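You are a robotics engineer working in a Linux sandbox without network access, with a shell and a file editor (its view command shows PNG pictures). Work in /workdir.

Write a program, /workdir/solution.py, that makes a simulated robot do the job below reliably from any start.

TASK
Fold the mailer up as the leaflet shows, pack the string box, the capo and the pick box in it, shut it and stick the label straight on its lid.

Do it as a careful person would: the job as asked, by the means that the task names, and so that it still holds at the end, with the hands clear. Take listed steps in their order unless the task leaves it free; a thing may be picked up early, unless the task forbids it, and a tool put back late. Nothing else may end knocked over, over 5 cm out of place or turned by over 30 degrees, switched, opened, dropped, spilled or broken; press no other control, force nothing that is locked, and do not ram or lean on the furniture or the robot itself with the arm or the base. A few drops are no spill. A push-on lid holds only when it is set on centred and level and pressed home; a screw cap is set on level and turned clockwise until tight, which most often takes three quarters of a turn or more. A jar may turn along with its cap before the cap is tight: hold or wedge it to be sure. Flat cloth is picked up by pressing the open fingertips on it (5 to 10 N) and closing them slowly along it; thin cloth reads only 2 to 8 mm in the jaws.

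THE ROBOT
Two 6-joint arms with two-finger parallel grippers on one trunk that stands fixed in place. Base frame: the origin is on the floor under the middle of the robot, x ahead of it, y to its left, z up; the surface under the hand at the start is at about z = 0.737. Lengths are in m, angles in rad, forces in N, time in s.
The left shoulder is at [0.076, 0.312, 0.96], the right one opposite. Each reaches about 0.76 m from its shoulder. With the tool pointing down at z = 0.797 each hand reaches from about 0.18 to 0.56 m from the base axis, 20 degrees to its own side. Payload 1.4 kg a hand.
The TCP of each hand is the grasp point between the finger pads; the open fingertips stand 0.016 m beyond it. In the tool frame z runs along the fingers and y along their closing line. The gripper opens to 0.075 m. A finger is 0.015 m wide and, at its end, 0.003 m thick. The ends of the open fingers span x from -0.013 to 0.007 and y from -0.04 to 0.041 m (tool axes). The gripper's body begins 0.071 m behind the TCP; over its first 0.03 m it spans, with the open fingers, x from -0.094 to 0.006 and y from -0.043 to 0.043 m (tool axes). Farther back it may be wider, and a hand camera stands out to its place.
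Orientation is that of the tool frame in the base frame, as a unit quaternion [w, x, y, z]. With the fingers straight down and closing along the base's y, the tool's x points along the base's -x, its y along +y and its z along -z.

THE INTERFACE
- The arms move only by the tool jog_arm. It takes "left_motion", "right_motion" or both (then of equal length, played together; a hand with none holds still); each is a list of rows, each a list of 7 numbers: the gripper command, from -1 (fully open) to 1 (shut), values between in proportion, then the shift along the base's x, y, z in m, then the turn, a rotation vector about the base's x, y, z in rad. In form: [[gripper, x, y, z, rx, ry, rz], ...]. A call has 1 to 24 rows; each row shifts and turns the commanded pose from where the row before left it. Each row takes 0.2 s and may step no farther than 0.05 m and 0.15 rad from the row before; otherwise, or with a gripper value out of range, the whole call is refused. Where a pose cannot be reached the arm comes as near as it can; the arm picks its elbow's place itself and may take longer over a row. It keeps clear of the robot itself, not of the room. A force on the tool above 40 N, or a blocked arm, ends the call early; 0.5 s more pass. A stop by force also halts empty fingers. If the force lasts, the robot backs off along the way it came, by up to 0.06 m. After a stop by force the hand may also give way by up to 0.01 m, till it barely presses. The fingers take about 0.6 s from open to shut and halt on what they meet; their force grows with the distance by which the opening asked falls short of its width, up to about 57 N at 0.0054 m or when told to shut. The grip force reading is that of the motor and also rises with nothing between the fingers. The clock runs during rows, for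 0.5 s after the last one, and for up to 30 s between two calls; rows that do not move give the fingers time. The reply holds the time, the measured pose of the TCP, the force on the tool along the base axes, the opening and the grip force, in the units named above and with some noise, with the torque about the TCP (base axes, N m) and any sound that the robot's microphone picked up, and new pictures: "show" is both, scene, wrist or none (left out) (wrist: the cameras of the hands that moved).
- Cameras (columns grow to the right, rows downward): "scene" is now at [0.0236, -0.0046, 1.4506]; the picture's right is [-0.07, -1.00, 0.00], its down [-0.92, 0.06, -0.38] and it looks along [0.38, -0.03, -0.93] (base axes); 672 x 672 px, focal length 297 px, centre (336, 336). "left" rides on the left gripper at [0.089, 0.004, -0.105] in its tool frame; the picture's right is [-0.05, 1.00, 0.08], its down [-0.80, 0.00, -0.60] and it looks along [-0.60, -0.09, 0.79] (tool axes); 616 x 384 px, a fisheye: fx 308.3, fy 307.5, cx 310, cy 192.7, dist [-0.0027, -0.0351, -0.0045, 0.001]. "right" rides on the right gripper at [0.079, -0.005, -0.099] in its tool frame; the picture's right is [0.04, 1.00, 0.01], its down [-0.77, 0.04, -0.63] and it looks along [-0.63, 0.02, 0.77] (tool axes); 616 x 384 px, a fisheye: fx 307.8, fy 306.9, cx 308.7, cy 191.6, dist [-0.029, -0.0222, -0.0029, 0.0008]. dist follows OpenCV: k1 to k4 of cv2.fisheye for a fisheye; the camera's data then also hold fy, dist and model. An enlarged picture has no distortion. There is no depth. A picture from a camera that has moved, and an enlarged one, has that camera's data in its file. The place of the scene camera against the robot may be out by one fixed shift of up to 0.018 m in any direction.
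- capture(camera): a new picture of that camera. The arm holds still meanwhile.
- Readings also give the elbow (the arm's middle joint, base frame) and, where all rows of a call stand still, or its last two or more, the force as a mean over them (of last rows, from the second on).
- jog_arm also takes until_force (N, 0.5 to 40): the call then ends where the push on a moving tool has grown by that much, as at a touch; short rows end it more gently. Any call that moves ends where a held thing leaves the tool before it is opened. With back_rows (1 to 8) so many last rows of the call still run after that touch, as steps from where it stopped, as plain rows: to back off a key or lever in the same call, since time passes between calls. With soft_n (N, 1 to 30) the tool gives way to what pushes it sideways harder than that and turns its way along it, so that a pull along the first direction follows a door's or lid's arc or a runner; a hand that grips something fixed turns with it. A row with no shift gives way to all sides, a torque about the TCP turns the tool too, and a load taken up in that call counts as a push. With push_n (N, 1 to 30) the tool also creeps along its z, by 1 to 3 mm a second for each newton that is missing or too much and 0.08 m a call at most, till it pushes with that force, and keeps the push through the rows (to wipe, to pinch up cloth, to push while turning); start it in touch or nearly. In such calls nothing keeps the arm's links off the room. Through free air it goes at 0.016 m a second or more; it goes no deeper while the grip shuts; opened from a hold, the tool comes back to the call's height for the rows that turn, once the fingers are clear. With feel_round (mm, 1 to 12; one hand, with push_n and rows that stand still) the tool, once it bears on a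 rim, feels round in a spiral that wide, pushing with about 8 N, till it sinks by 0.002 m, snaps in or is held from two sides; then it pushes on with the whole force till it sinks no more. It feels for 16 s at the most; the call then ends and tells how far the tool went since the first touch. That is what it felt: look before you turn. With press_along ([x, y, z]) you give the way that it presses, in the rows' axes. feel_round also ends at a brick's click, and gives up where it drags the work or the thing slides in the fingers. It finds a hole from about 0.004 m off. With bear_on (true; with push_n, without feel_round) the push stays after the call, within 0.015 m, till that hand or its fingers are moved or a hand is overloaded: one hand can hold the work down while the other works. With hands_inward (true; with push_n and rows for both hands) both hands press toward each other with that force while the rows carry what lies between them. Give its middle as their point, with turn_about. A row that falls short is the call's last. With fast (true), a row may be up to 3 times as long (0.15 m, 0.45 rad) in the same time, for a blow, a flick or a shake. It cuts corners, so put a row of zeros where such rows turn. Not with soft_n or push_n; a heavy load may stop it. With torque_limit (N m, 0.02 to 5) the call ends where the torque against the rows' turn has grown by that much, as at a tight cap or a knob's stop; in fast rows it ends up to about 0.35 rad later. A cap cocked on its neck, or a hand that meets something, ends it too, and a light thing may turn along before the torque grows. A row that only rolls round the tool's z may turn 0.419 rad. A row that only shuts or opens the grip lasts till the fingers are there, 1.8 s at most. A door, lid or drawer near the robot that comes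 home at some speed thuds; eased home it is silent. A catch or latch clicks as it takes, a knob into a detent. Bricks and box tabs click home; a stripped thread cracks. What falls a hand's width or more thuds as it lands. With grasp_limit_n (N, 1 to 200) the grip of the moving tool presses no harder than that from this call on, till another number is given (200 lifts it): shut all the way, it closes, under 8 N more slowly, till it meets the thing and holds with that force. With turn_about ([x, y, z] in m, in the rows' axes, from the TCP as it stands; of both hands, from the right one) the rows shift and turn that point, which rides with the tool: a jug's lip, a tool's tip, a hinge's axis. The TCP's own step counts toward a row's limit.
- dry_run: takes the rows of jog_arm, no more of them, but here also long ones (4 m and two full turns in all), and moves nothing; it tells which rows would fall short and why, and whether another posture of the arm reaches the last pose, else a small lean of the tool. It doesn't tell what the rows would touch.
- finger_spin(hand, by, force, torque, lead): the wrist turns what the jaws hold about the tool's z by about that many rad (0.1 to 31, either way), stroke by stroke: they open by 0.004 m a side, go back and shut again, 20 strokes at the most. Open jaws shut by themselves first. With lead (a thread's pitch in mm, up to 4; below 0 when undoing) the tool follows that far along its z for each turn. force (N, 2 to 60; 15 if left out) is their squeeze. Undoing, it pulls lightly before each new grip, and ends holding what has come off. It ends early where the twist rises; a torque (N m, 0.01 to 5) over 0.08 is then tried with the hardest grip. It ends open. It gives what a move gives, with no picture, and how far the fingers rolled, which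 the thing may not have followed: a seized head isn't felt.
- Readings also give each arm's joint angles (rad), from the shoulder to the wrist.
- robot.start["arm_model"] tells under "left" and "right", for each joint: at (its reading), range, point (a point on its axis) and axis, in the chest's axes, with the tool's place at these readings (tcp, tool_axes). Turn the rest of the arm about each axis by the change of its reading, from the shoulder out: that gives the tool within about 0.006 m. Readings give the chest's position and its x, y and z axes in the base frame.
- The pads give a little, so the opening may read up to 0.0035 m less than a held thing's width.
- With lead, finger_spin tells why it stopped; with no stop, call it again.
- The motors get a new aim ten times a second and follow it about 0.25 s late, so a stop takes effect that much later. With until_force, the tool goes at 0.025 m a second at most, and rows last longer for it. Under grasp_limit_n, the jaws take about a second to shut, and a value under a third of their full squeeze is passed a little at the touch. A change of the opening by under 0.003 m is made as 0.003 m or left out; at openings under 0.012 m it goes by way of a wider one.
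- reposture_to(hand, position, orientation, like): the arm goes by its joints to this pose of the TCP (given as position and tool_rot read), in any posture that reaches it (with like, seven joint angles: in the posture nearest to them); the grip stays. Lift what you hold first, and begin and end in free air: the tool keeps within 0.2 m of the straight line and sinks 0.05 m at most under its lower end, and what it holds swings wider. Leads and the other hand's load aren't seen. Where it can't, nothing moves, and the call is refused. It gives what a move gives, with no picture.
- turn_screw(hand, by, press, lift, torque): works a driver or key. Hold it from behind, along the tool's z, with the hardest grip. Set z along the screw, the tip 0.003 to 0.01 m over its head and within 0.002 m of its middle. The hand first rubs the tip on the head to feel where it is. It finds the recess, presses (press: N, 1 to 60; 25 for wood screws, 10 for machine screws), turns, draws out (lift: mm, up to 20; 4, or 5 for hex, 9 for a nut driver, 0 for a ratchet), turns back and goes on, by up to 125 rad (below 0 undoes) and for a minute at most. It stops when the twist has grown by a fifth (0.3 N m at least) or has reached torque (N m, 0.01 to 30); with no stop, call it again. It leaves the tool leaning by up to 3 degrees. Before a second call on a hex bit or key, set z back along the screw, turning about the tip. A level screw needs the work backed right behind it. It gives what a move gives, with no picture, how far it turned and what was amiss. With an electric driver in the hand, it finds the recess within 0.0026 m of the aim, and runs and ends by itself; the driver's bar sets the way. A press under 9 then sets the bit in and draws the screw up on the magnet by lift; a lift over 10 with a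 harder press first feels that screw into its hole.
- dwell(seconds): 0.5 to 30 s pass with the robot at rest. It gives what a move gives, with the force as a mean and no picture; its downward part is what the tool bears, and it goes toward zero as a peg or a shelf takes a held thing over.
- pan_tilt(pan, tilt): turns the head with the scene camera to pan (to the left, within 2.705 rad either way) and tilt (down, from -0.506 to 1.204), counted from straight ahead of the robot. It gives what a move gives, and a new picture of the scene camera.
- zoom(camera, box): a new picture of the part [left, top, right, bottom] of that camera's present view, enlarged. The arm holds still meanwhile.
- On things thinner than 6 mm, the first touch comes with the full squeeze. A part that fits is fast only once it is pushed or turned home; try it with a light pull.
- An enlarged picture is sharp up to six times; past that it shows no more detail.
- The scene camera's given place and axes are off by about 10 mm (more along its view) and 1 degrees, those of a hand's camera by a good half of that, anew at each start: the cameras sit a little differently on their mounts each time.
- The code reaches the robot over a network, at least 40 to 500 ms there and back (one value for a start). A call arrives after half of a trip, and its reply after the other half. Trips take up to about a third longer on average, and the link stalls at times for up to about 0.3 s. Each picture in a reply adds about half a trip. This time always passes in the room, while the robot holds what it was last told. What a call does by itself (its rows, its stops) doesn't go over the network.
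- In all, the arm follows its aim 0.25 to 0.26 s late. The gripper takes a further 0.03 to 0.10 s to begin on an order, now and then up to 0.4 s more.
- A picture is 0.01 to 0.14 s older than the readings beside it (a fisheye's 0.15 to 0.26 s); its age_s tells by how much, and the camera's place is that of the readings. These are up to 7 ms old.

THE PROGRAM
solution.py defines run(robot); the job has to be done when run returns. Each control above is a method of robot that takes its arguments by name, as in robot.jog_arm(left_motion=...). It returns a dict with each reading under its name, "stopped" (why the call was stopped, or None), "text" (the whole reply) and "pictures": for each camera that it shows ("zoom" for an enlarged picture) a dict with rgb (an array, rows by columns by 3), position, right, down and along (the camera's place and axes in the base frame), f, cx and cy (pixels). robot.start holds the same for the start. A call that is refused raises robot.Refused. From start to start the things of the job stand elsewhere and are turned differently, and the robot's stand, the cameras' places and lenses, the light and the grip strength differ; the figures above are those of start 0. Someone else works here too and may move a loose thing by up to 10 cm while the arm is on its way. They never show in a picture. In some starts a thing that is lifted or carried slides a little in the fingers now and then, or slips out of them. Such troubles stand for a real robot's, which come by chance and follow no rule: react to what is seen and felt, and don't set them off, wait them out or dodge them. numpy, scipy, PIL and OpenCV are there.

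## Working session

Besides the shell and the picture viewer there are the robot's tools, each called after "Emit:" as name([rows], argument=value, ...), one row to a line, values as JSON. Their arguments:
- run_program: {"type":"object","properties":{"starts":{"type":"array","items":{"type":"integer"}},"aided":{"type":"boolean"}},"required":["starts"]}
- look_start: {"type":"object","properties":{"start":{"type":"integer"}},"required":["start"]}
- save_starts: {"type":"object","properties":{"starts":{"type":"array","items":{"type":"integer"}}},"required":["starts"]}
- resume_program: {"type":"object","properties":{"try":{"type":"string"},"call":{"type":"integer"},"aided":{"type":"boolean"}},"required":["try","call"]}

Start 0 reads:
t: 0.0
left_position: [0.2506, 0.478, 1.0147]
left_tool_rot: [0.001, -0.002, 1.0, 0.007]
left_wrist_force: [-1.3, -0.6, -0.2]
left_wrist_torque: [0.01, -0.04, -0.02]
left_finger_gap: 0.075
left_finger_force: 0.0
left_joint angles: [-0.644, 0.084, 0.0, 1.6, 1.449, 1.581, -0.641]
left_elbow: [0.0937, 0.325, 1.223]
right_position: [0.2607, -0.0825, 1.0131]
right_tool_rot: [0.0, 0.0, 1.0, 0.0]
right_wrist_force: [-0.4, 0.7, 0.5]
right_wrist_torque: [0.06, 0.01, -0.02]
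right_finger_gap: 0.075
right_finger_force: 0.0
right_joint angles: [0.726, 0.222, 0.0, 1.447, 1.473, 1.571, 0.726]
right_elbow: [0.118, -0.2481, 1.2182]
chest position: [0.0001, 0.0, 0.9601]
chest axes: [[1.0, -0.0005, 0.0], [0.0005, 1.0, 0.0], [0.0, 0.0, 1.0]]
head pan, tilt: [-0.066, 1.182]
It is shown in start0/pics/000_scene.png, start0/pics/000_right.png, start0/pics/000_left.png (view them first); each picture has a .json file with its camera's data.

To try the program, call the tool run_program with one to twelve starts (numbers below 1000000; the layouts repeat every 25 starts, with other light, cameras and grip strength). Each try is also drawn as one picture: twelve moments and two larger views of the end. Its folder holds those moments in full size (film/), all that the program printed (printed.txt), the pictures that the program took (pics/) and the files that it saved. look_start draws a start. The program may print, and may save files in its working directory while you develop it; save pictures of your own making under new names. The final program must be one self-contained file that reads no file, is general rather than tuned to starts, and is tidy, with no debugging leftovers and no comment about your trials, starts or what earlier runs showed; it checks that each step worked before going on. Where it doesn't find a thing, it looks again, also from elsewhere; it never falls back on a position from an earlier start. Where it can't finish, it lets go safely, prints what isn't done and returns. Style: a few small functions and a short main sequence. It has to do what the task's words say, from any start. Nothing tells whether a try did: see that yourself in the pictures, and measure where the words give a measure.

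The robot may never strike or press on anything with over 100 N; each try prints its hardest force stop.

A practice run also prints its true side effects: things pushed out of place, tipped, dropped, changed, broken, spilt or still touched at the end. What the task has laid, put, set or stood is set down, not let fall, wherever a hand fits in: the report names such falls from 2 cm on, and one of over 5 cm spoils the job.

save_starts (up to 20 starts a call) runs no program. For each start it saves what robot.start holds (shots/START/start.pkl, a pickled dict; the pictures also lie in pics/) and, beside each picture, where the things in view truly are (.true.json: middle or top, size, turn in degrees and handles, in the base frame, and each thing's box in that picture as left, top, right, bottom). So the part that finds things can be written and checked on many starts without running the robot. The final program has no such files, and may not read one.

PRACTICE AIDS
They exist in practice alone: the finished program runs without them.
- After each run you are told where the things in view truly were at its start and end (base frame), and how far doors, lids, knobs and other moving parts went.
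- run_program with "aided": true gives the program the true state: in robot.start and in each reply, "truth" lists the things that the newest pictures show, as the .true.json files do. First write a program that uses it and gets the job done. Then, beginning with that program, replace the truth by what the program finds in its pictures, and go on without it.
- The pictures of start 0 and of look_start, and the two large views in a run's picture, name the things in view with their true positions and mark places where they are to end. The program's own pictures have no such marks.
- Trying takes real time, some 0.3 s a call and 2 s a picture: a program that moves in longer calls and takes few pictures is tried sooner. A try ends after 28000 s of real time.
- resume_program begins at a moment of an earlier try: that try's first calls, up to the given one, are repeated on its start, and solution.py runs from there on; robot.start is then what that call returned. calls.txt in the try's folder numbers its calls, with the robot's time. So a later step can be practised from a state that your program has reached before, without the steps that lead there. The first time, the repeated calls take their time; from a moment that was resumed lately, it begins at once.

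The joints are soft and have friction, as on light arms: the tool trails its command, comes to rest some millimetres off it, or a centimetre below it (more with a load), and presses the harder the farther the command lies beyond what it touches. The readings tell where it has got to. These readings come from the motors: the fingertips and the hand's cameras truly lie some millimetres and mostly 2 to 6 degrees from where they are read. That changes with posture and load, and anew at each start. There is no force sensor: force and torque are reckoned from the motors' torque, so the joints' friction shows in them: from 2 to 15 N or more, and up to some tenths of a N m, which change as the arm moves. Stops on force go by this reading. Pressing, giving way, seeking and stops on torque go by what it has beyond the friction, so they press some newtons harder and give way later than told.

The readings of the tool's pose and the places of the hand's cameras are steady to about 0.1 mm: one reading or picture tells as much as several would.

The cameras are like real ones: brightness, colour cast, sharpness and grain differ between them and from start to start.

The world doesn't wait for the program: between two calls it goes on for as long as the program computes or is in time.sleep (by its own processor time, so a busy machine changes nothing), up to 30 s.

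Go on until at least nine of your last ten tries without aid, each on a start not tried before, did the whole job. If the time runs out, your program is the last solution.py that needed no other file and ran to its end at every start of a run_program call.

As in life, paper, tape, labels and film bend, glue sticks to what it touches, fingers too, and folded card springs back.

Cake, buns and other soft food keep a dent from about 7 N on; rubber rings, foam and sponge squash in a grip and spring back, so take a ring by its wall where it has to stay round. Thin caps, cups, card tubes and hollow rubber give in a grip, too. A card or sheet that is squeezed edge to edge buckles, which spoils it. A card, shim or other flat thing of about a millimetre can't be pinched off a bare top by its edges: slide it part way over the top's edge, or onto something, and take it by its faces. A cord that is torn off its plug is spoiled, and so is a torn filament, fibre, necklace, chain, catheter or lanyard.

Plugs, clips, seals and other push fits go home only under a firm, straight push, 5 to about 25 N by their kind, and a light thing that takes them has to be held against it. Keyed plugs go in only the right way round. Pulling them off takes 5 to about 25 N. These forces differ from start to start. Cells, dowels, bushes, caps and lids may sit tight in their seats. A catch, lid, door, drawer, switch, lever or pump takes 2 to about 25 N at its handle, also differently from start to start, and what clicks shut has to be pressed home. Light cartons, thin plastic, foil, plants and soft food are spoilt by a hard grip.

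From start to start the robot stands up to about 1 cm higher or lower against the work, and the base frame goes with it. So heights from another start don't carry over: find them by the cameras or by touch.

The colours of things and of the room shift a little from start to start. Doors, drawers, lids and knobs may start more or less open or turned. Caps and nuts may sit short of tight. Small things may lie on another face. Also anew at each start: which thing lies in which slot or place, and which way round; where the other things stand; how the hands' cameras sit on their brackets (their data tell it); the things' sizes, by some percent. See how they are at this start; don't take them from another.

```bash
cd /workdir; ls -laR . | head -50; cat start0/pics/*.json; nproc; free -g; python3 -V
```

```text
.:
total 16
drwxr-xr-x  4 agent agent 4096 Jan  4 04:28 .
drwxr-xr-x 22 root  root  4096 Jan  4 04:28 ..
drwxr-xr-x  2 agent agent 4096 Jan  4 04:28 pics
drwxr-xr-x  3 agent agent 4096 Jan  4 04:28 start0

./pics:
total 8
drwxr-xr-x 2 agent agent 4096 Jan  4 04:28 .
drwxr-xr-x 4 agent agent 4096 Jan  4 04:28 ..

./start0:
total 12
drwxr-xr-x 3 agent agent 4096 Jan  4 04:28 .
drwxr-xr-x 4 agent agent 4096 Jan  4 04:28 ..
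drwxr-xr-x 2 agent agent 4096 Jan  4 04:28 pics

./start0/pics:
total 1380
drwxr-xr-x 2 agent agent   4096 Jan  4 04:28 .
drwxr-xr-x 3 agent agent   4096 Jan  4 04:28 ..
-rw-r--r-- 1 agent agent    277 Jan  1  1970 000_left.json
-rw-r--r-- 1 agent agent 393738 Jan  1  1970 000_left.png
-rw-r--r-- 1 agent agent    276 Jan  1  1970 000_right.json
-rw-r--r-- 1 agent agent 377164 Jan  1  1970 000_right.png
-rw-r--r-- 1 agent agent    200 Jan  1  1970 000_scene.json
-rw-r--r-- 1 agent agent 612201 Jan  1  1970 000_scene.png
{"position": [0.1627, 0.4807, 1.1185], "right": [0.0507, 0.9967, -0.0631], "down": [0.7967, -0.0022, 0.6044], "along": [0.6022, -0.0809, -0.7942], "f": 308.3, "cx": 310.0, "cy": 192.7, "fy": 307.5, "dist": [-0.0027, -0.0351, -0.0045, 0.001], "model": "fisheye", "age_s": 0.184}{"position": [0.181, -0.0879, 1.1121], "right": [-0.0386, 0.9992, -0.0116], "down": [0.7735, 0.0372, 0.6328], "along": [0.6326, 0.0155, -0.7743], "f": 307.8, "cx": 308.7, "cy": 191.6, "fy": 306.9, "dist": [-0.029, -0.0222, -0.0029, 0.0008], "model": "fisheye", "age_s": 0.201}{"position": [0.0236, -0.0046, 1.4506], "right": [-0.0669, -0.9978, 0.0], "down": [-0.9231, 0.0619, -0.3795], "along": [0.3786, -0.0254, -0.9252], "f": 297.2, "cx": 336.0, "cy": 336.0, "age_s": 0.055}2
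               total        used        free      shared  buff/cache   available
Mem:               3           0           3           0           0           3
Swap:              0           0           0
Python 3.13.15
```

View /workdir/start0/pics/000_scene.png

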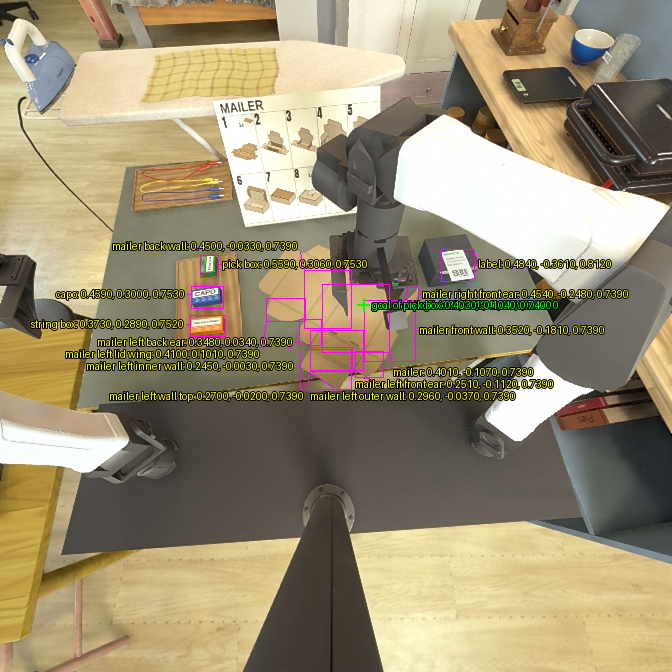

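View /workdir/start0/pics/000_right.png

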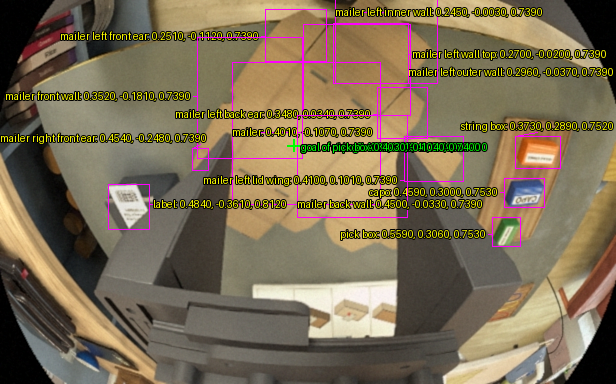

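View /workdir/start0/pics/000_left.png

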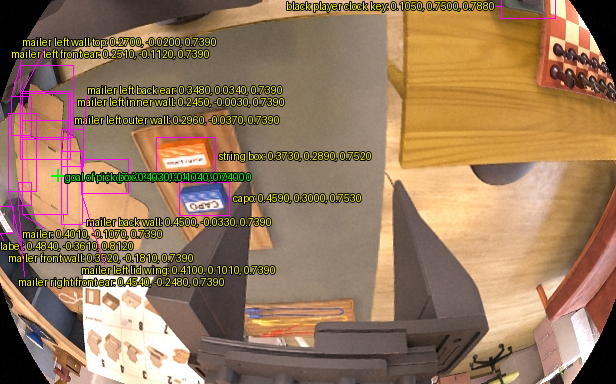

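Emit:
save_starts(starts=[0,1,2,3,4,5,6,7,8,9,10,11,12,13,14,15,16,17,18,19])

```text
shots/0: start.pkl, pics/000_scene.true.json, pics/000_right.true.json, pics/000_left.true.json
shots/1: start.pkl, pics/000_scene.true.json, pics/000_right.true.json, pics/000_left.true.json
shots/2: start.pkl, pics/000_scene.true.json, pics/000_right.true.json, pics/000_left.true.json
shots/3: start.pkl, pics/000_scene.true.json, pics/000_right.true.json, pics/000_left.true.json
shots/4: start.pkl, pics/000_scene.true.json, pics/000_right.true.json, pics/000_left.true.json
shots/5: start.pkl, pics/000_scene.true.json, pics/000_right.true.json, pics/000_left.true.json
shots/6: start.pkl, pics/000_scene.true.json, pics/000_right.true.json, pics/000_left.true.json
shots/7: start.pkl, pics/000_scene.true.json, pics/000_right.true.json, pics/000_left.true.json
shots/8: start.pkl, pics/000_scene.true.json, pics/000_right.true.json, pics/000_left.true.json
shots/9: start.pkl, pics/000_scene.true.json, pics/000_right.true.json, pics/000_left.true.json
shots/10: start.pkl, pics/000_scene.true.json, pics/000_right.true.json, pics/000_left.true.json
shots/11: start.pkl, pics/000_scene.true.json, pics/000_right.true.json, pics/000_left.true.json
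shots/12: start.pkl, pics/000_scene.true.json, pics/000_right.true.json, pics/000_left.true.json
shots/13: start.pkl, pics/000_scene.true.json, pics/000_right.true.json, pics/000_left.true.json
shots/14: start.pkl, pics/000_scene.true.json, pics/000_right.true.json, pics/000_left.true.json
shots/15: start.pkl, pics/000_scene.true.json, pics/000_right.true.json, pics/000_left.true.json
shots/16: start.pkl, pics/000_scene.true.json, pics/000_right.true.json, pics/000_left.true.json
shots/17: start.pkl, pics/000_scene.true.json, pics/000_right.true.json, pics/000_left.true.json
shots/18: start.pkl, pics/000_scene.true.json, pics/000_right.true.json, pics/000_left.true.json
shots/19: start.pkl, pics/000_scene.true.json, pics/000_right.true.json, pics/000_left.true.json
```

Emit:
look_start(start=1)

```text
t: 0.0
left_position: [0.2879, 0.2701, 1.0136]
left_tool_rot: [-0.002, -0.002, 1.0, 0.0]
left_wrist_force: [1.0, -0.5, 0.2]
left_wrist_torque: [0.01, 0.03, -0.04]
left_finger_gap: 0.075
left_finger_force: 0.1
left_joint angles: [0.11, 0.014, 0.0, 1.677, 1.452, 1.571, 0.112]
left_elbow: [0.0839, 0.2969, 1.2239]
right_position: [0.2679, -0.0503, 0.9544]
right_tool_rot: [-0.001, -0.001, 1.0, 0.0]
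right_wrist_force: [0.4, 0.6, 0.7]
right_wrist_torque: [-0.05, 0.0, 0.0]
right_finger_gap: 0.075
right_finger_force: 0.2
right_joint angles: [0.78, 0.321, 0.0, 1.553, 1.269, 1.569, 0.778]
right_elbow: [0.1331, -0.2271, 1.2111]
chest position: [0.0002, -0.0, 0.9599]
chest axes: [[1.0, 0.0001, 0.0], [-0.0001, 1.0, 0.0], [0.0, 0.0, 1.0]]
head pan, tilt: [0.213, 1.018]
pictures: runs/002_start1/pics/000_scene.png, runs/002_start1/pics/000_right.png, runs/002_start1/pics/000_left.png
```

```bash
cd /workdir; cat shots/0/pics/000_scene.true.json; echo; cat shots/0/pics/000_right.true.json; echo; python3 -c "
import pickle
s=pickle.load(open('shots/0/start.pkl','rb'))
for k,v in s.items():
    if k!='pictures': print(k,':',v)
"
```

```text
{"time_s": 0.0, "things": [{"name": "mailer", "centre": [0.401, -0.107, 0.739], "size": [0.196, 0.123, 0.003], "yaw": -34.0, "tilt": 0, "foot_top_z": [0.737, 0.74], "box": [322, 284, 389, 352]}, {"name": "string box", "centre": [0.373, 0.289, 0.752], "size": [0.081, 0.04, 0.021], "yaw": -86.0, "tilt": 0, "foot_top_z": [0.742, 0.763], "box": [190, 315, 225, 336]}, {"name": "mailer inside", "top": [0.403, -0.104, 0.74], "size": [0.152, 0.096], "yaw": -34.0}, {"name": "capo", "centre": [0.459, 0.3, 0.753], "size": [0.075, 0.043, 0.022], "yaw": -82.0, "tilt": 0, "foot_top_z": [0.742, 0.764], "box": [191, 286, 223, 308]}, {"name": "pick box", "centre": [0.559, 0.306, 0.753], "size": [0.058, 0.04, 0.021], "yaw": -177.0, "tilt": 0, "foot_top_z": [0.742, 0.763], "box": [200, 255, 218, 277]}, {"name": "label", "centre": [0.484, -0.361, 0.812], "size": [0.06, 0.09, 0.0], "yaw": -83.0, "tilt": 0, "foot_top_z": [0.811, 0.813], "box": [441, 249, 474, 281]}, {"name": "mailer left front ear", "centre": [0.251, -0.112, 0.739], "handles": [[0.234, -0.097, 0.739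]], "moves": "turns", "axis": [0.55, 0.83, 0.0], "pivot": [0.272, -0.129, 0.739], "now": -0.0, "shut_open": [90.0, 0.0], "box": [355, 351, 383, 377]}, {"name": "mailer left outer wall", "centre": [0.296, -0.037, 0.739], "moves": "turns", "axis": [0.55, 0.83, 0.0], "pivot": [0.319, -0.053, 0.739], "now": 0.0, "shut_open": [90.0, 0.0], "box": [310, 330, 363, 370]}, {"name": "mailer left wall top", "centre": [0.27, -0.02, 0.739], "moves": "turns", "axis": [0.55, 0.83, 0.0], "pivot": [0.273, -0.022, 0.739], "now": 0.0, "shut_open": [90.0, 0.0], "box": [310, 347, 352, 371]}, {"name": "mailer left inner wall", "centre": [0.245, -0.003, 0.739], "handles": [[0.229, 0.007, 0.739]], "moves": "turns", "axis": [0.55, 0.83, 0.0], "pivot": [0.268, -0.018, 0.739], "now": 0.0, "shut_open": [90.0, 0.0], "box": [300, 349, 351, 389]}, {"name": "mailer front wall", "centre": [0.352, -0.181, 0.739], "moves": "turns", "axis": [-0.83, 0.55, 0.0], "pivot": [0.367, -0.158, 0.739], "now": 0.0, "shut_open": [90.0, 0.0], "box": [364, 300, 415, 361]}, {"name": "mailer left back ear", "centre": [0.348, 0.034, 0.739], "handles": [[0.327, 0.043, 0.739]], "moves": "turns", "axis": [0.55, 0.83, 0.0], "pivot": [0.372, 0.02, 0.739], "now": 0.0, "shut_open": [90.0, 0.0], "box": [299, 319, 321, 345]}, {"name": "mailer back wall", "centre": [0.45, -0.033, 0.739], "moves": "turns", "axis": [0.83, -0.55, 0.0], "pivot": [0.435, -0.056, 0.739], "now": -0.0, "shut_open": [90.0, 0.0], "box": [304, 270, 351, 328]}, {"name": "mailer left lid wing", "centre": [0.41, 0.101, 0.739], "handles": [[0.403, 0.122, 0.739]], "moves": "turns", "axis": [0.55, 0.83, 0.0], "pivot": [0.425, 0.087, 0.739], "now": 0.0, "shut_open": [90.0, 0.0], "box": [266, 298, 305, 321]}, {"name": "mailer right front ear", "centre": [0.454, -0.248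, 0.739], "handles": [[0.475, -0.257, 0.739]], "moves": "turns", "axis": [-0.55, -0.83, 0.0], "pivot": [0.43, -0.234, 0.739], "now": -0.0, "shut_open": [90.0, 0.0], "box": [407, 287, 418, 303]}, {"name": "black player clock key", "centre": [0.105, 0.75, 0.788], "handles": [[0.105, 0.75, 0.794]], "moves": "slides", "axis": [0.0, 0.0, -1.0], "now": -0.0, "shut_open": [0.0, 0.003]}]}
{"time_s": 0.0, "things": [{"name": "mailer", "centre": [0.401, -0.107, 0.739], "size": [0.196, 0.123, 0.003], "yaw": -34.0, "tilt": 0, "foot_top_z": [0.737, 0.74], "box": [232, 62, 380, 204]}, {"name": "string box", "centre": [0.373, 0.289, 0.752], "size": [0.081, 0.04, 0.021], "yaw": -86.0, "tilt": 0, "foot_top_z": [0.742, 0.763], "box": [515, 136, 560, 168]}, {"name": "mailer inside", "top": [0.403, -0.104, 0.74], "size": [0.152, 0.096], "yaw": -34.0}, {"name": "capo", "centre": [0.459, 0.3, 0.753], "size": [0.075, 0.043, 0.022], "yaw": -82.0, "tilt": 0, "foot_top_z": [0.742, 0.764], "box": [504, 178, 544, 207]}, {"name": "pick box", "centre": [0.559, 0.306, 0.753], "size": [0.058, 0.04, 0.021], "yaw": -177.0, "tilt": 0, "foot_top_z": [0.742, 0.763], "box": [492, 217, 520, 246]}, {"name": "label", "centre": [0.484, -0.361, 0.812], "size": [0.06, 0.09, 0.0], "yaw": -83.0, "tilt": 0, "foot_top_z": [0.811, 0.813], "box": [108, 184, 149, 229]}, {"name": "mailer left front ear", "centre": [0.251, -0.112, 0.739], "handles": [[0.234, -0.097, 0.739]], "moves": "turns", "axis": [0.55, 0.83, 0.0], "pivot": [0.272, -0.129, 0.739], "now": -0.0, "shut_open": [90.0, 0.0], "box": [265, 9, 326, 61]}, {"name": "mailer left outer wall", "centre": [0.296, -0.037, 0.739], "moves": "turns", "axis": [0.55, 0.83, 0.0], "pivot": [0.319, -0.053, 0.739], "now": 0.0, "shut_open": [90.0, 0.0], "box": [303, 24, 410, 115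]}, {"name": "mailer left wall top", "centre": [0.27, -0.02, 0.739], "moves": "turns", "axis": [0.55, 0.83, 0.0], "pivot": [0.273, -0.022, 0.739], "now": 0.0, "shut_open": [90.0, 0.0], "box": [333, 23, 408, 83]}, {"name": "mailer left inner wall", "centre": [0.245, -0.003, 0.739], "handles": [[0.229, 0.007, 0.739]], "moves": "turns", "axis": [0.55, 0.83, 0.0], "pivot": [0.268, -0.018, 0.739], "now": 0.0, "shut_open": [90.0, 0.0], "box": [335, -9, 437, 83]}, {"name": "mailer front wall", "centre": [0.352, -0.181, 0.739], "moves": "turns", "axis": [-0.83, 0.55, 0.0], "pivot": [0.367, -0.158, 0.739], "now": 0.0, "shut_open": [90.0, 0.0], "box": [197, 37, 302, 158]}, {"name": "mailer left back ear", "centre": [0.348, 0.034, 0.739], "handles": [[0.327, 0.043, 0.739]], "moves": "turns", "axis": [0.55, 0.83, 0.0], "pivot": [0.372, 0.02, 0.739], "now": 0.0, "shut_open": [90.0, 0.0], "box": [377, 87, 427, 138]}, {"name": "mailer back wall", "centre": [0.45, -0.033, 0.739], "moves": "turns", "axis": [0.83, -0.55, 0.0], "pivot": [0.435, -0.056, 0.739], "now": -0.0, "shut_open": [90.0, 0.0], "box": [297, 115, 407, 217]}, {"name": "mailer left lid wing", "centre": [0.41, 0.101, 0.739], "handles": [[0.403, 0.122, 0.739]], "moves": "turns", "axis": [0.55, 0.83, 0.0], "pivot": [0.425, 0.087, 0.739], "now": 0.0, "shut_open": [90.0, 0.0], "box": [404, 136, 463, 181]}, {"name": "mailer right front ear", "centre": [0.454, -0.248, 0.739], "handles": [[0.475, -0.257, 0.739]], "moves": "turns", "axis": [-0.55, -0.83, 0.0], "pivot": [0.43, -0.234, 0.739], "now": -0.0, "shut_open": [90.0, 0.0], "box": [192, 148, 208, 170]}, {"name": "black player clock key", "centre": [0.105, 0.75, 0.788], "handles": [[0.105, 0.75, 0.794]], "moves": "slides", "axis": [0.0, 0.0, -1.0], "now": -0.0, "shut_open": [0.0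, 0.003]}]}
stopped : None
text : t: 0.0
left_position: [0.2506, 0.478, 1.0147]
left_tool_rot: [0.001, -0.002, 1.0, 0.007]
left_wrist_force: [-1.3, -0.6, -0.2]
left_wrist_torque: [0.01, -0.04, -0.02]
left_finger_gap: 0.075
left_finger_force: 0.0
left_joint angles: [-0.644, 0.084, 0.0, 1.6, 1.449, 1.581, -0.641]
left_elbow: [0.0937, 0.325, 1.223]
right_position: [0.2607, -0.0825, 1.0131]
right_tool_rot: [0.0, 0.0, 1.0, 0.0]
right_wrist_force: [-0.4, 0.7, 0.5]
right_wrist_torque: [0.06, 0.01, -0.02]
right_finger_gap: 0.075
right_finger_force: 0.0
right_joint angles: [0.726, 0.222, 0.0, 1.447, 1.473, 1.571, 0.726]
right_elbow: [0.118, -0.2481, 1.2182]
chest position: [0.0001, 0.0, 0.9601]
chest axes: [[1.0, -0.0005, 0.0], [0.0005, 1.0, 0.0], [0.0, 0.0, 1.0]]
head pan, tilt: [-0.066, 1.182]
t : 0.0
left_position : [0.2506, 0.478, 1.0147]
left_tool_rot : [0.001, -0.002, 1.0, 0.007]
left_wrist_force : [-1.3, -0.6, -0.2]
left_wrist_torque : [0.01, -0.04, -0.02]
left_finger_gap : 0.075
left_finger_force : 0.0
left_joint angles : [-0.644, 0.084, 0.0, 1.6, 1.449, 1.581, -0.641]
left_elbow : [0.0937, 0.325, 1.223]
right_position : [0.2607, -0.0825, 1.0131]
right_tool_rot : [0.0, 0.0, 1.0, 0.0]
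right_wrist_force : [-0.4, 0.7, 0.5]
right_wrist_torque : [0.06, 0.01, -0.02]
right_finger_gap : 0.075
right_finger_force : 0.0
right_joint angles : [0.726, 0.222, 0.0, 1.447, 1.473, 1.571, 0.726]
right_elbow : [0.118, -0.2481, 1.2182]
chest position : [0.0001, 0.0, 0.9601]
chest axes : [[1.0, -0.0005, 0.0], [0.0005, 1.0, 0.0], [0.0, 0.0, 1.0]]
head pan, tilt : [-0.066, 1.182]
arm_model : {'left': {'at': [-0.6442, 0.08378, 0.0, 1.60012, 1.44827, 1.58109, -0.64054], 'range': [[-2.58309, 3.01942], [-1.53589, 2.05949], [0.0, 0.0], [0.03491, 3.05433], [-1.53589, 1.53589], [0.03491, 3.10669], [-2.05949, 2.05949]], 'point': [[0.06, 0.3, -0.0409], [0.076, 0.312, 0.0], [0.076, 0.312, 0.0], [0.0937, 0.3253, 0.2631], [0.2937, 0.4755, 0.2951], [0.3259, 0.4997, 0.2214], [0.2943, 0.4764, 0.1858]], 'axis': [[0.0, 0.0, -1.0], [-0.6005, 0.7996, 0.0], [0.0, 0.0, 0.0], [-0.6005, 0.7996, 0.0], [-0.6005, 0.7996, 0.0], [0.7996, 0.6005, 0.0095], [-0.0015, -0.0139, 0.9999]], 'slides': [False, False, False, False, False, False, False], 'tcp': [0.2505, 0.4781, 0.0547], 'tool_axes': [[-1.0, -0.0037, -0.0015], [-0.0037, 0.9999, 0.0139], [0.0015, 0.0139, -0.9999]]}, 'right': {'at': [0.72676, 0.22078, 0.0, 1.44758, 1.47341, 1.57115, 0.72641], 'range': [[-2.58309, 3.01942], [-1.53589, 2.05949], [0.0, 0.0], [0.03491, 3.05433], [-1.53589, 1.53589], [0.03491, 3.10669], [-2.05949, 2.05949]], 'point': [[0.06, -0.3, -0.0409], [0.0749, -0.2867, 0.0], [0.0749, -0.2867, 0.0], [0.1181, -0.2483, 0.2576], [0.3048, -0.0824, 0.2934], [0.3343, -0.0562, 0.2194], [0.3048, -0.0824, 0.1841]], 'axis': [[0.0, 0.0, 1.0], [-0.6644, 0.7474, 0.0], [0.0, 0.0, 0.0], [-0.6644, 0.7474, 0.0], [-0.6644, 0.7474, 0.0], [-0.7474, -0.6644, 0.0002], [0.0001, -0.0003, -1.0]], 'slides': [False, False, False, False, False, False, False],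 'tcp': [0.2608, -0.0825, 0.0531], 'tool_axes': [[-1.0, -0.0003, -0.0001], [-0.0003, 1.0, -0.0003], [0.0001, -0.0003, -1.0]]}}
```

View /workdir/runs/002_start1/pics/000_scene.png

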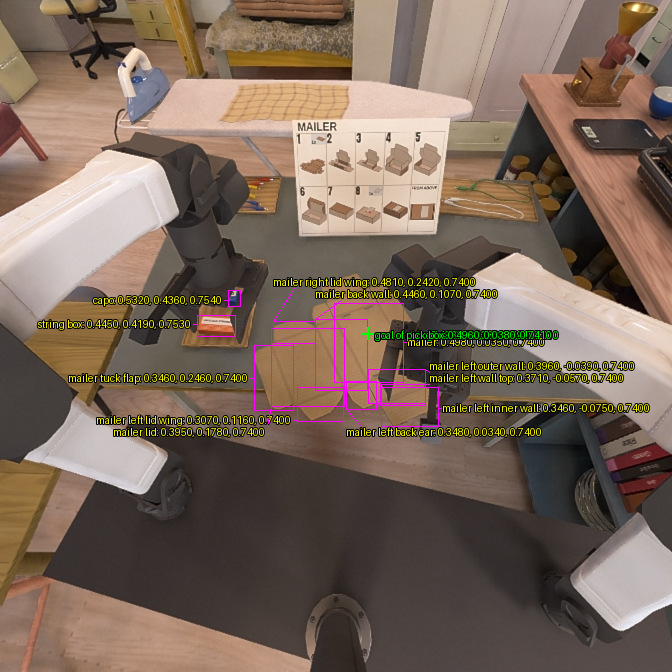

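Emit:
save_starts(starts=[20,21,22,23,24])

```text
shots/20: start.pkl, pics/000_scene.true.json, pics/000_right.true.json, pics/000_left.true.json
shots/21: start.pkl, pics/000_scene.true.json, pics/000_right.true.json, pics/000_left.true.json
shots/22: start.pkl, pics/000_scene.true.json, pics/000_right.true.json, pics/000_left.true.json
shots/23: start.pkl, pics/000_scene.true.json, pics/000_right.true.json, pics/000_left.true.json
shots/24: start.pkl, pics/000_scene.true.json, pics/000_right.true.json, pics/000_left.true.json
```

```bash
cd /workdir; python3 - <<'E'
import json,glob
for s in range(25):
    T={}
    for c in ['scene','left','right']:
        for t in json.load(open(f'shots/{s}/pics/000_{c}.true.json'))['things']:
            T[t['name']]=t
    print('--',s)
    for n in ['mailer','mailer inside','string box','capo','pick box','label']:
        if n in T:
            t=T[n]; print('  ',n,t.get('centre',t.get('top')),t['size'],t['yaw'], end=';')
    if 'mailer back wall' in T: print(' back',T['mailer back wall']['centre'], T['mailer back wall']['axis'])
    print([n for n in T if not n.startswith('mailer') and n not in ['string box','capo','pick box','label']])
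E
cat > solution.py <<'E'
import numpy as np
from PIL import Image
def run(robot):
    s=robot.start
    L=np.array([0.25,0.5,1.05])-s['left_position']; R=np.array([0.25,-0.5,1.05])-s['right_position']
    n=12
    r=robot.jog_arm(left_motion=[[-1,*(L/n),0,0,0]]*n,right_motion=[[-1,*(R/n),0,0,0]]*n)
    print(r['text'])
    r=robot.pan_tilt(pan=0,tilt=1.0)
    print(r['text'])
    print(r.keys())
    for box in [[200,90,400,290],[220,120,320,220],[300,120,400,220],[220,170,320,270],[300,170,400,270],[220,260,460,500],[420,260,540,380],[150,280,270,400]]:
        z=robot.zoom(camera='scene',box=box)
        print(z['text'])
        print({k:v for k,v in z['pictures']['zoom'].items() if k!='rgb'}, z['pictures']['zoom']['rgb'].shape)
E
```

```text
-- 0
   mailer [0.401, -0.107, 0.739] [0.196, 0.123, 0.003] -34.0;   mailer inside [0.403, -0.104, 0.74] [0.152, 0.096] -34.0;   string box [0.373, 0.289, 0.752] [0.081, 0.04, 0.021] -86.0;   capo [0.459, 0.3, 0.753] [0.075, 0.043, 0.022] -82.0;   pick box [0.559, 0.306, 0.753] [0.058, 0.04, 0.021] -177.0;   label [0.484, -0.361, 0.812] [0.06, 0.09, 0.0] -83.0; back [0.45, -0.033, 0.739] [0.83, -0.55, 0.0]
['black player clock key']
-- 1
   mailer [0.498, 0.035, 0.74] [0.196, 0.123, 0.003] 36.0;   mailer inside [0.496, 0.038, 0.741] [0.152, 0.096] 36.0;   string box [0.445, 0.419, 0.753] [0.092, 0.045, 0.02] -82.0;   capo [0.532, 0.436, 0.754] [0.068, 0.039, 0.022] -79.0;   pick box [0.627, 0.438, 0.753] [0.056, 0.039, 0.019] -5.0;   label [0.649, -0.198, 0.813] [0.06, 0.09, 0.0] -86.0; back [0.446, 0.107, 0.74] [0.81, 0.59, 0.0]
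[]
-- 2
   mailer [0.359, 0.099, 0.748] [0.196, 0.123, 0.003] -66.0;   mailer inside [0.363, 0.101, 0.749] [0.152, 0.096] -66.0;   string box [0.312, 0.398, 0.762] [0.089, 0.044, 0.02] -82.0;   capo [0.39, 0.413, 0.762] [0.073, 0.042, 0.021] -79.0;   pick box [0.471, 0.404, 0.762] [0.058, 0.04, 0.021] 101.0;   label [0.503, -0.22, 0.821] [0.06, 0.09, 0.0] -81.0; back [0.44, 0.136, 0.748] [0.41, -0.91, 0.0]
['spares tray', 'label feeder']
-- 3
   mailer [0.443, 0.141, 0.745] [0.196, 0.123, 0.003] -94.0;   mailer inside [0.447, 0.141, 0.746] [0.152, 0.096] -94.0;   string box [0.322, 0.443, 0.757] [0.08, 0.039, 0.019] -77.0;   capo [0.409, 0.468, 0.76] [0.071, 0.041, 0.023] -74.0;   pick box [0.505, 0.491, 0.759] [0.051, 0.035, 0.022] 2.0;   label [0.565, -0.142, 0.818] [0.06, 0.09, 0.0] -80.0;['spares tray']
-- 4
   mailer [0.393, -0.197, 0.746] [0.196, 0.123, 0.003] -73.0;   mailer inside [0.397, -0.196, 0.748] [0.152, 0.096] -73.0;   string box [0.425, 0.146, 0.759] [0.079, 0.039, 0.019] -107.0;   capo [0.508, 0.126, 0.76] [0.075, 0.043, 0.021] -103.0;   pick box [0.589, 0.133, 0.76] [0.054, 0.038, 0.021] -28.0;   label [0.329, -0.477, 0.82] [0.06, 0.09, 0.0] -108.0;['clock reset key', 'label feeder', 'black player clock key', 'white player clock key']
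-- 5
   mailer [0.456, 0.017, 0.733] [0.196, 0.123, 0.003] 159.0;   mailer inside [0.455, 0.013, 0.734] [0.152, 0.096] 159.0;   string box [0.433, 0.306, 0.747] [0.087, 0.043, 0.02] -88.0;   capo [0.512, 0.313, 0.748] [0.072, 0.041, 0.022] -85.0;   pick box [0.586, 0.32, 0.747] [0.057, 0.039, 0.021] -82.0;   label [0.576, -0.315, 0.806] [0.06, 0.09, 0.0] -87.0; back [0.425, -0.067, 0.733] [-0.93, 0.36, 0.0]
['black player clock key', 'clock reset key', 'chess clock', 'white player clock key']
-- 6
   mailer [0.473, -0.112, 0.744] [0.196, 0.123, 0.003] -131.0;   mailer inside [0.476, -0.115, 0.746] [0.152, 0.096] -131.0;   string box [0.538, 0.256, 0.757] [0.085, 0.042, 0.019] -104.0;   capo [0.616, 0.242, 0.759] [0.067, 0.038, 0.023] -100.0;   pick box [0.702, 0.229, 0.758] [0.053, 0.037, 0.021] 150.0;   label [0.473, -0.443, 0.818] [0.06, 0.09, 0.0] -97.0;['white player clock key', 'clock reset key', 'black player clock key', 'chess clock']
-- 7
   mailer [0.344, 0.01, 0.736] [0.196, 0.123, 0.003] -88.0;   mailer inside [0.348, 0.011, 0.738] [0.152, 0.096] -88.0;   string box [0.407, 0.363, 0.751] [0.08, 0.039, 0.021] -87.0;   capo [0.49, 0.372, 0.751] [0.065, 0.037, 0.021] -84.0;   pick box [0.57, 0.35, 0.749] [0.052, 0.036, 0.019] -112.0;   label [0.482, -0.247, 0.81] [0.06, 0.09, 0.0] -91.0; back [0.433, 0.013, 0.736] [0.03, -1.0, 0.0]
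['black player clock key']
-- 8
   mailer [0.353, -0.006, 0.744] [0.196, 0.123, 0.003] -115.0;   mailer inside [0.356, -0.008, 0.745] [0.152, 0.096] -115.0;   string box [0.327, 0.289, 0.757] [0.083, 0.041, 0.02] -85.0;   capo [0.411, 0.302, 0.759] [0.065, 0.037, 0.023] -81.0;   pick box [0.491, 0.314, 0.757] [0.054, 0.037, 0.02] 102.0;   label [0.492, -0.297, 0.817] [0.06, 0.09, 0.0] -86.0; back [0.433, -0.044, 0.744] [-0.43, -0.9, 0.0]
['spares tray']
-- 9
   mailer [0.474, 0.046, 0.737] [0.196, 0.123, 0.003] -94.0;   mailer inside [0.478, 0.046, 0.738] [0.152, 0.096] -94.0;   string box [0.505, 0.445, 0.75] [0.091, 0.045, 0.02] -99.0;   capo [0.584, 0.437, 0.751] [0.071, 0.04, 0.022] -96.0;   pick box [0.653, 0.41, 0.75] [0.056, 0.039, 0.019] 91.0;   label [0.565, -0.272, 0.81] [0.06, 0.09, 0.0] -91.0;['empty can', 'label feeder', 'clock reset key', 'white player clock key', 'black player clock key', 'chess clock']
-- 10
   mailer [0.411, -0.073, 0.749] [0.196, 0.123, 0.003] -59.0;   mailer inside [0.414, -0.071, 0.75] [0.152, 0.096] -59.0;   string box [0.472, 0.297, 0.762] [0.087, 0.043, 0.02] -101.0;   capo [0.55, 0.286, 0.763] [0.075, 0.043, 0.022] -98.0;   pick box [0.623, 0.269, 0.763] [0.056, 0.039, 0.021] 81.0;   label [0.434, -0.404, 0.822] [0.06, 0.09, 0.0] -96.0; back [0.487, -0.027, 0.749] [0.52, -0.86, 0.0]
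['black player clock key']
-- 11
   mailer [0.376, -0.082, 0.739] [0.196, 0.123, 0.003] -84.0;   mailer inside [0.38, -0.082, 0.74] [0.152, 0.096] -84.0;   string box [0.448, 0.267, 0.752] [0.087, 0.043, 0.021] -105.0;   capo [0.529, 0.25, 0.753] [0.07, 0.04, 0.023] -102.0;   pick box [0.616, 0.244, 0.752] [0.055, 0.038, 0.02] 71.0;   label [0.391, -0.411, 0.812] [0.06, 0.09, 0.0] -102.0; back [0.465, -0.073, 0.739] [0.1, -0.99, 0.0]
['black player clock key', 'clock reset key']
-- 12
   mailer [0.392, 0.035, 0.734] [0.196, 0.123, 0.003] -69.0;   mailer inside [0.396, 0.037, 0.735] [0.152, 0.096] -69.0;   string box [0.298, 0.412, 0.747] [0.08, 0.04, 0.02] -89.0;   capo [0.39, 0.419, 0.748] [0.07, 0.04, 0.023] -86.0;   pick box [0.475, 0.437, 0.747] [0.051, 0.035, 0.02] 68.0;   label [0.481, -0.266, 0.807] [0.06, 0.09, 0.0] -85.0;['spares tray', 'label feeder', 'sandwich press switch']
-- 13
   mailer [0.399, 0.083, 0.751] [0.196, 0.123, 0.003] -89.0;   mailer inside [0.403, 0.083, 0.753] [0.152, 0.096] -89.0;   string box [0.335, 0.376, 0.764] [0.087, 0.043, 0.019] -79.0;   capo [0.419, 0.398, 0.765] [0.071, 0.04, 0.022] -76.0;   pick box [0.491, 0.401, 0.765] [0.059, 0.04, 0.022] -145.0;   label [0.572, -0.274, 0.825] [0.06, 0.09, 0.0] -74.0;['spares tray']
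-- 14
   mailer [0.393, 0.112, 0.737] [0.196, 0.123, 0.003] -103.0;   mailer inside [0.397, 0.111, 0.739] [0.152, 0.096] -103.0;   string box [0.386, 0.468, 0.751] [0.089, 0.044, 0.02] -85.0;   capo [0.468, 0.479, 0.752] [0.07, 0.04, 0.024] -82.0;   pick box [0.541, 0.51, 0.751] [0.058, 0.04, 0.021] 87.0;   label [0.551, -0.199, 0.811] [0.06, 0.09, 0.0] -84.0; back [0.48, 0.092, 0.737] [-0.22, -0.98, 0.0]
[]
-- 15
   mailer [0.476, 0.047, 0.749] [0.196, 0.123, 0.003] -52.0;   mailer inside [0.479, 0.05, 0.75] [0.152, 0.096] -52.0;   string box [0.39, 0.36, 0.762] [0.089, 0.044, 0.019] -89.0;   capo [0.474, 0.367, 0.764] [0.073, 0.042, 0.023] -85.0;   pick box [0.549, 0.385, 0.763] [0.057, 0.04, 0.02] -111.0;   label [0.551, -0.286, 0.822] [0.06, 0.09, 0.0] -83.0; back [0.546, 0.103, 0.749] [0.62, -0.78, 0.0]
['spares tray', 'empty can', 'label feeder']
-- 16
   mailer [0.458, -0.009, 0.751] [0.196, 0.123, 0.003] -65.0;   mailer inside [0.461, -0.007, 0.753] [0.152, 0.096] -65.0;   string box [0.412, 0.392, 0.766] [0.088, 0.043, 0.021] -88.0;   capo [0.495, 0.399, 0.766] [0.069, 0.039, 0.022] -85.0;   pick box [0.56, 0.431, 0.765] [0.056, 0.039, 0.02] -104.0;   label [0.554, -0.277, 0.825] [0.06, 0.09, 0.0] -81.0;['empty can', 'spares tray']
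-- 17
   mailer [0.357, -0.066, 0.733] [0.196, 0.123, 0.003] -92.0;   mailer inside [0.361, -0.066, 0.735] [0.152, 0.096] -92.0;   string box [0.365, 0.272, 0.746] [0.085, 0.042, 0.019] -84.0;   capo [0.453, 0.286, 0.748] [0.067, 0.038, 0.023] -81.0;   pick box [0.543, 0.309, 0.746] [0.055, 0.038, 0.019] -127.0;   label [0.452, -0.309, 0.807] [0.06, 0.09, 0.0] -91.0; back [0.446, -0.068, 0.733] [-0.03, -1.0, 0.0]
['spares tray']
-- 18
   mailer [0.471, -0.063, 0.741] [0.196, 0.123, 0.003] -65.0;   mailer inside [0.475, -0.062, 0.742] [0.152, 0.096] -65.0;   string box [0.53, 0.293, 0.755] [0.083, 0.041, 0.022] -105.0;   capo [0.607, 0.278, 0.755] [0.072, 0.041, 0.023] -101.0;   pick box [0.68, 0.264, 0.755] [0.059, 0.041, 0.022] -98.0;   label [0.443, -0.354, 0.814] [0.06, 0.09, 0.0] -101.0;['label feeder', 'sandwich press switch', 'clock reset key', 'white player clock key', 'black player clock key', 'chess clock']
-- 19
   mailer [0.423, 0.12, 0.751] [0.196, 0.123, 0.003] -76.0;   mailer inside [0.427, 0.121, 0.753] [0.152, 0.096] -76.0;   string box [0.355, 0.494, 0.765] [0.081, 0.04, 0.021] -85.0;   capo [0.437, 0.506, 0.765] [0.068, 0.039, 0.022] -81.0;   pick box [0.504, 0.537, 0.764] [0.053, 0.037, 0.02] -59.0;   label [0.516, -0.172, 0.825] [0.06, 0.09, 0.0] -78.0;['empty can', 'spares tray', 'label feeder']
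-- 20
   mailer [0.49, 0.081, 0.744] [0.196, 0.123, 0.003] -136.0;   mailer inside [0.493, 0.078, 0.745] [0.152, 0.096] -136.0;   string box [0.479, 0.417, 0.757] [0.088, 0.043, 0.02] -100.0;   capo [0.57, 0.406, 0.759] [0.071, 0.04, 0.024] -97.0;   pick box [0.633, 0.38, 0.758] [0.057, 0.039, 0.021] 87.0;   label [0.498, -0.262, 0.817] [0.06, 0.09, 0.0] -97.0; back [0.553, 0.017, 0.744] [-0.71, -0.7, 0.0]
['clock reset key', 'white player clock key']
-- 21
   mailer [0.44, 0.008, 0.739] [0.196, 0.123, 0.003] -47.0;   mailer inside [0.443, 0.011, 0.74] [0.152, 0.096] -47.0;   string box [0.489, 0.391, 0.753] [0.089, 0.044, 0.021] -101.0;   capo [0.568, 0.38, 0.753] [0.069, 0.039, 0.022] -98.0;   pick box [0.64, 0.364, 0.753] [0.052, 0.036, 0.021] -59.0;   label [0.48, -0.263, 0.812] [0.06, 0.09, 0.0] -100.0;['black player clock key', 'clock reset key', 'white player clock key', 'chess clock', 'label feeder', 'sandwich press switch', 'spares tray']
-- 22
   mailer [0.359, 0.205, 0.744] [0.196, 0.123, 0.003] -62.0;   mailer inside [0.362, 0.207, 0.745] [0.152, 0.096] -62.0;   string box [0.552, 0.567, 0.757] [0.083, 0.041, 0.019] -140.0;   capo [0.532, 0.651, 0.759] [0.074, 0.042, 0.023] -78.0;   pick box [0.506, 0.735, 0.757] [0.057, 0.039, 0.019] 38.0;   label [0.558, -0.072, 0.817] [0.06, 0.09, 0.0] -78.0; back [0.438, 0.247, 0.744] [0.47, -0.88, 0.0]
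[]
-- 23
   mailer [0.414, -0.147, 0.738] [0.196, 0.123, 0.003] -119.0;   mailer inside [0.417, -0.149, 0.739] [0.152, 0.096] -119.0;   string box [0.437, 0.191, 0.75] [0.081, 0.04, 0.018] -104.0;   capo [0.519, 0.175, 0.752] [0.075, 0.043, 0.023] -101.0;   pick box [0.593, 0.142, 0.751] [0.054, 0.037, 0.02] 8.0;   label [0.387, -0.447, 0.811] [0.06, 0.09, 0.0] -103.0; back [0.492, -0.19, 0.738] [-0.48, -0.88, 0.0]
['black player clock key', 'clock reset key']
-- 24
   mailer [0.423, 0.059, 0.742] [0.196, 0.123, 0.003] -178.0;   mailer inside [0.423, 0.055, 0.744] [0.152, 0.096] -178.0;   string box [0.37, 0.367, 0.757] [0.09, 0.045, 0.021] -98.0;   capo [0.458, 0.36, 0.758] [0.072, 0.041, 0.022] -95.0;   pick box [0.548, 0.366, 0.756] [0.058, 0.04, 0.02] 167.0;   label [0.429, -0.332, 0.816] [0.06, 0.09, 0.0] -93.0; back [0.427, -0.03, 0.742] [-1.0, -0.04, 0.0]
[]
```

Emit:
run_program(starts=[0], aided=true)

```text
start 0: the program ran to its end; ended at 5 s after 10 calls; force stops 0; side effects: none; picture: runs/004_start0/film.png
truly, at the start (base frame, m): mailer middle [0.401, -0.107, 0.739], turned -34.0 degrees; string box middle [0.373, 0.289, 0.752], turned -86.0 degrees; mailer inside top [0.403, -0.104, 0.74], turned -34.0 degrees; capo middle [0.459, 0.3, 0.753], turned -82.0 degrees; pick box middle [0.559, 0.306, 0.753], turned -177.0 degrees; label middle [0.484, -0.361, 0.812], turned -83.0 degrees; mailer left front ear middle [0.251, -0.112, 0.739], turned to -0.0 degrees (shut 90.0, open 0.0); mailer left outer wall middle [0.296, -0.037, 0.739], turned to 0.0 degrees (shut 90.0, open 0.0); mailer left wall top middle [0.27, -0.02, 0.739], turned to 0.0 degrees (shut 90.0, open 0.0); mailer left inner wall middle [0.245, -0.003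, 0.739], turned to 0.0 degrees (shut 90.0, open 0.0); mailer front wall middle [0.352, -0.181, 0.739], turned to 0.0 degrees (shut 90.0, open 0.0); mailer left back ear middle [0.348, 0.034, 0.739], turned to 0.0 degrees (shut 90.0, open 0.0); mailer back wall middle [0.45, -0.033, 0.739], turned to -0.0 degrees (shut 90.0, open 0.0); mailer left lid wing middle [0.41, 0.101, 0.739], turned to 0.0 degrees (shut 90.0, open 0.0); mailer right front ear middle [0.454, -0.248, 0.739], turned to -0.0 degrees (shut 90.0, open 0.0); black player clock key middle [0.105, 0.75, 0.788], slid to -0.0 (shut 0.0, open 0.003)
truly, at the end (base frame, m): mailer middle [0.401, -0.107, 0.739], turned -34.0 degrees; string box middle [0.373, 0.289, 0.752], turned -86.0 degrees; mailer inside top [0.403, -0.104, 0.74], turned -34.0 degrees; capo middle [0.459, 0.3, 0.753], turned -82.0 degrees; pick box middle [0.559, 0.306, 0.753], turned -177.0 degrees; label middle [0.484, -0.361, 0.812], turned -83.0 degrees; mailer front wall middle [0.352, -0.181, 0.739], turned to 0.0 degrees (shut 90.0, open 0.0); empty can middle [0.146, -0.712, 0.953], turned -176.0 degrees; label feeder middle [0.522, -0.356, 0.775], turned -83.0 degrees; mailer right front ear middle [0.454, -0.248, 0.739], turned to -0.0 degrees (shut 90.0, open 0.0); black player clock key middle [0.105, 0.75, 0.788], slid to -0.0 (shut 0.0, open 0.003); mailer left front ear middle [0.251, -0.112, 0.739], turned to -0.0 degrees (shut 90.0, open 0.0); clock reset key middle [0.047, 0.74, 0.785], slid to -0.0 (shut 0.0, open 0.003); spares tray middle [0.459, 0.3, 0.742], turned -82.0 degrees; chess clock middle [0.047, 0.74, 0.752], turned -171.0 degrees; white player clock key middle [-0.011, 0.731, 0.788], slid to -0.0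 (shut 0.0, open 0.003)
truly, parts that move: mailer left front ear turns from 90 (shut) to 0 (open) degrees: -0 at the start, -0 to -0 on the way, -0 at the end; mailer left outer wall turns from 90 (shut) to 0 (open) degrees: 0 at the start, 0 to 0 on the way, 0 at the end; mailer left wall top turns from 90 (shut) to 0 (open) degrees: 0 at the start, 0 to 0 on the way, 0 at the end; mailer left inner wall turns from 90 (shut) to 0 (open) degrees: 0 at the start, 0 to 0 on the way, 0 at the end; mailer front wall turns from 90 (shut) to 0 (open) degrees: 0 at the start, 0 to 0 on the way, 0 at the end; mailer left back ear turns from 90 (shut) to 0 (open) degrees: 0 at the start, 0 to 0 on the way, 0 at the end; mailer back wall turns from 90 (shut) to 0 (open) degrees: -0 at the start, -0 to -0 on the way, -0 at the end; mailer left lid wing turns from 90 (shut) to 0 (open) degrees: 0 at the start, 0 to 0 on the way, 0 at the end
'head pan, tilt', 'truth', 'pictures'])
3.36 times; it has an f, cx and cy of its own
{'position': array([4.1400e-02, 2.0000e-04, 1.4648e+00]), 'right': array([ 0.0017, -1.    ,  0.    ]), 'down': array([-0.8421, -0.0014, -0.5393]), 'along': array([ 0.5393,  0.0009, -0.8421]), 'f': 998.5, 'cx': 457.0, 'cy': 826.6, 'age_s': 0.051} (672, 672, 3)
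6.72 times; it has an f, cx and cy of its own
{'position': array([4.1400e-02, 2.0000e-04, 1.4648e+00]), 'right': array([ 0.0017, -1.    ,  0.    ]), 'down': array([-0.8421, -0.0015, -0.5393]), 'along': array([ 0.5393,  0.0009, -0.8421]), 'f': 1997.0, 'cx': 779.5, 'cy': 1451.5, 'age_s': 0.048} (672, 672, 3)
6.72 times; it has an f, cx and cy of its own
{'position': array([4.1400e-02, 2.0000e-04, 1.4648e+00]), 'right': array([ 0.0017, -1.    ,  0.    ]), 'down': array([-0.8421, -0.0015, -0.5393]), 'along': array([ 0.5393,  0.0009, -0.8421]), 'f': 1997.0, 'cx': 241.9, 'cy': 1451.5, 'age_s': 0.054} (672, 672, 3)
6.72 times; it has an f, cx and cy of its own
{'position': array([4.1400e-02, 2.0000e-04, 1.4648e+00]), 'right': array([ 0.0017, -1.    ,  0.    ]), 'down': array([-0.8421, -0.0015, -0.5393]), 'along': array([ 0.5393,  0.0009, -0.8421]), 'f': 1997.0, 'cx': 779.5, 'cy': 1115.5, 'age_s': 0.051} (672, 672, 3)
6.72 times; it has an f, cx and cy of its own
{'position': array([4.1400e-02, 2.0000e-04, 1.4648e+00]), 'right': array([ 0.0017, -1.    ,  0.    ]), 'down': array([-0.8421, -0.0015, -0.5393]), 'along': array([ 0.5393,  0.0009, -0.8421]), 'f': 1997.0, 'cx': 241.9, 'cy': 1115.5, 'age_s': 0.038} (672, 672, 3)
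2.80 times; it has an f, cx and cy of its own
{'position': array([4.1400e-02, 2.0000e-04, 1.4648e+00]), 'right': array([ 0.0017, -1.    ,  0.    ]), 'down': array([-0.8421, -0.0015, -0.5393]), 'along': array([ 0.5393,  0.0009, -0.8421]), 'f': 832.1, 'cx': 324.8, 'cy': 212.8, 'age_s': 0.045} (672, 672, 3)
5.60 times; it has an f, cx and cy of its own
{'position': array([4.1400e-02, 2.0000e-04, 1.4648e+00]), 'right': array([ 0.0017, -1.    ,  0.    ]), 'down': array([-0.8421, -0.0015, -0.5393]), 'along': array([ 0.5393,  0.0009, -0.8421]), 'f': 1664.2, 'cx': -470.4, 'cy': 425.6, 'age_s': 0.052} (672, 672, 3)
5.60 times; it has an f, cx and cy of its own
{'position': array([4.1400e-02, 2.0000e-04, 1.4648e+00]), 'right': array([ 0.0017, -1.    ,  0.    ]), 'down': array([-0.8421, -0.0015, -0.5393]), 'along': array([ 0.5393,  0.0009, -0.8421]), 'f': 1664.2, 'cx': 1041.6, 'cy': 313.6, 'age_s': 0.026} (672, 672, 3)
```

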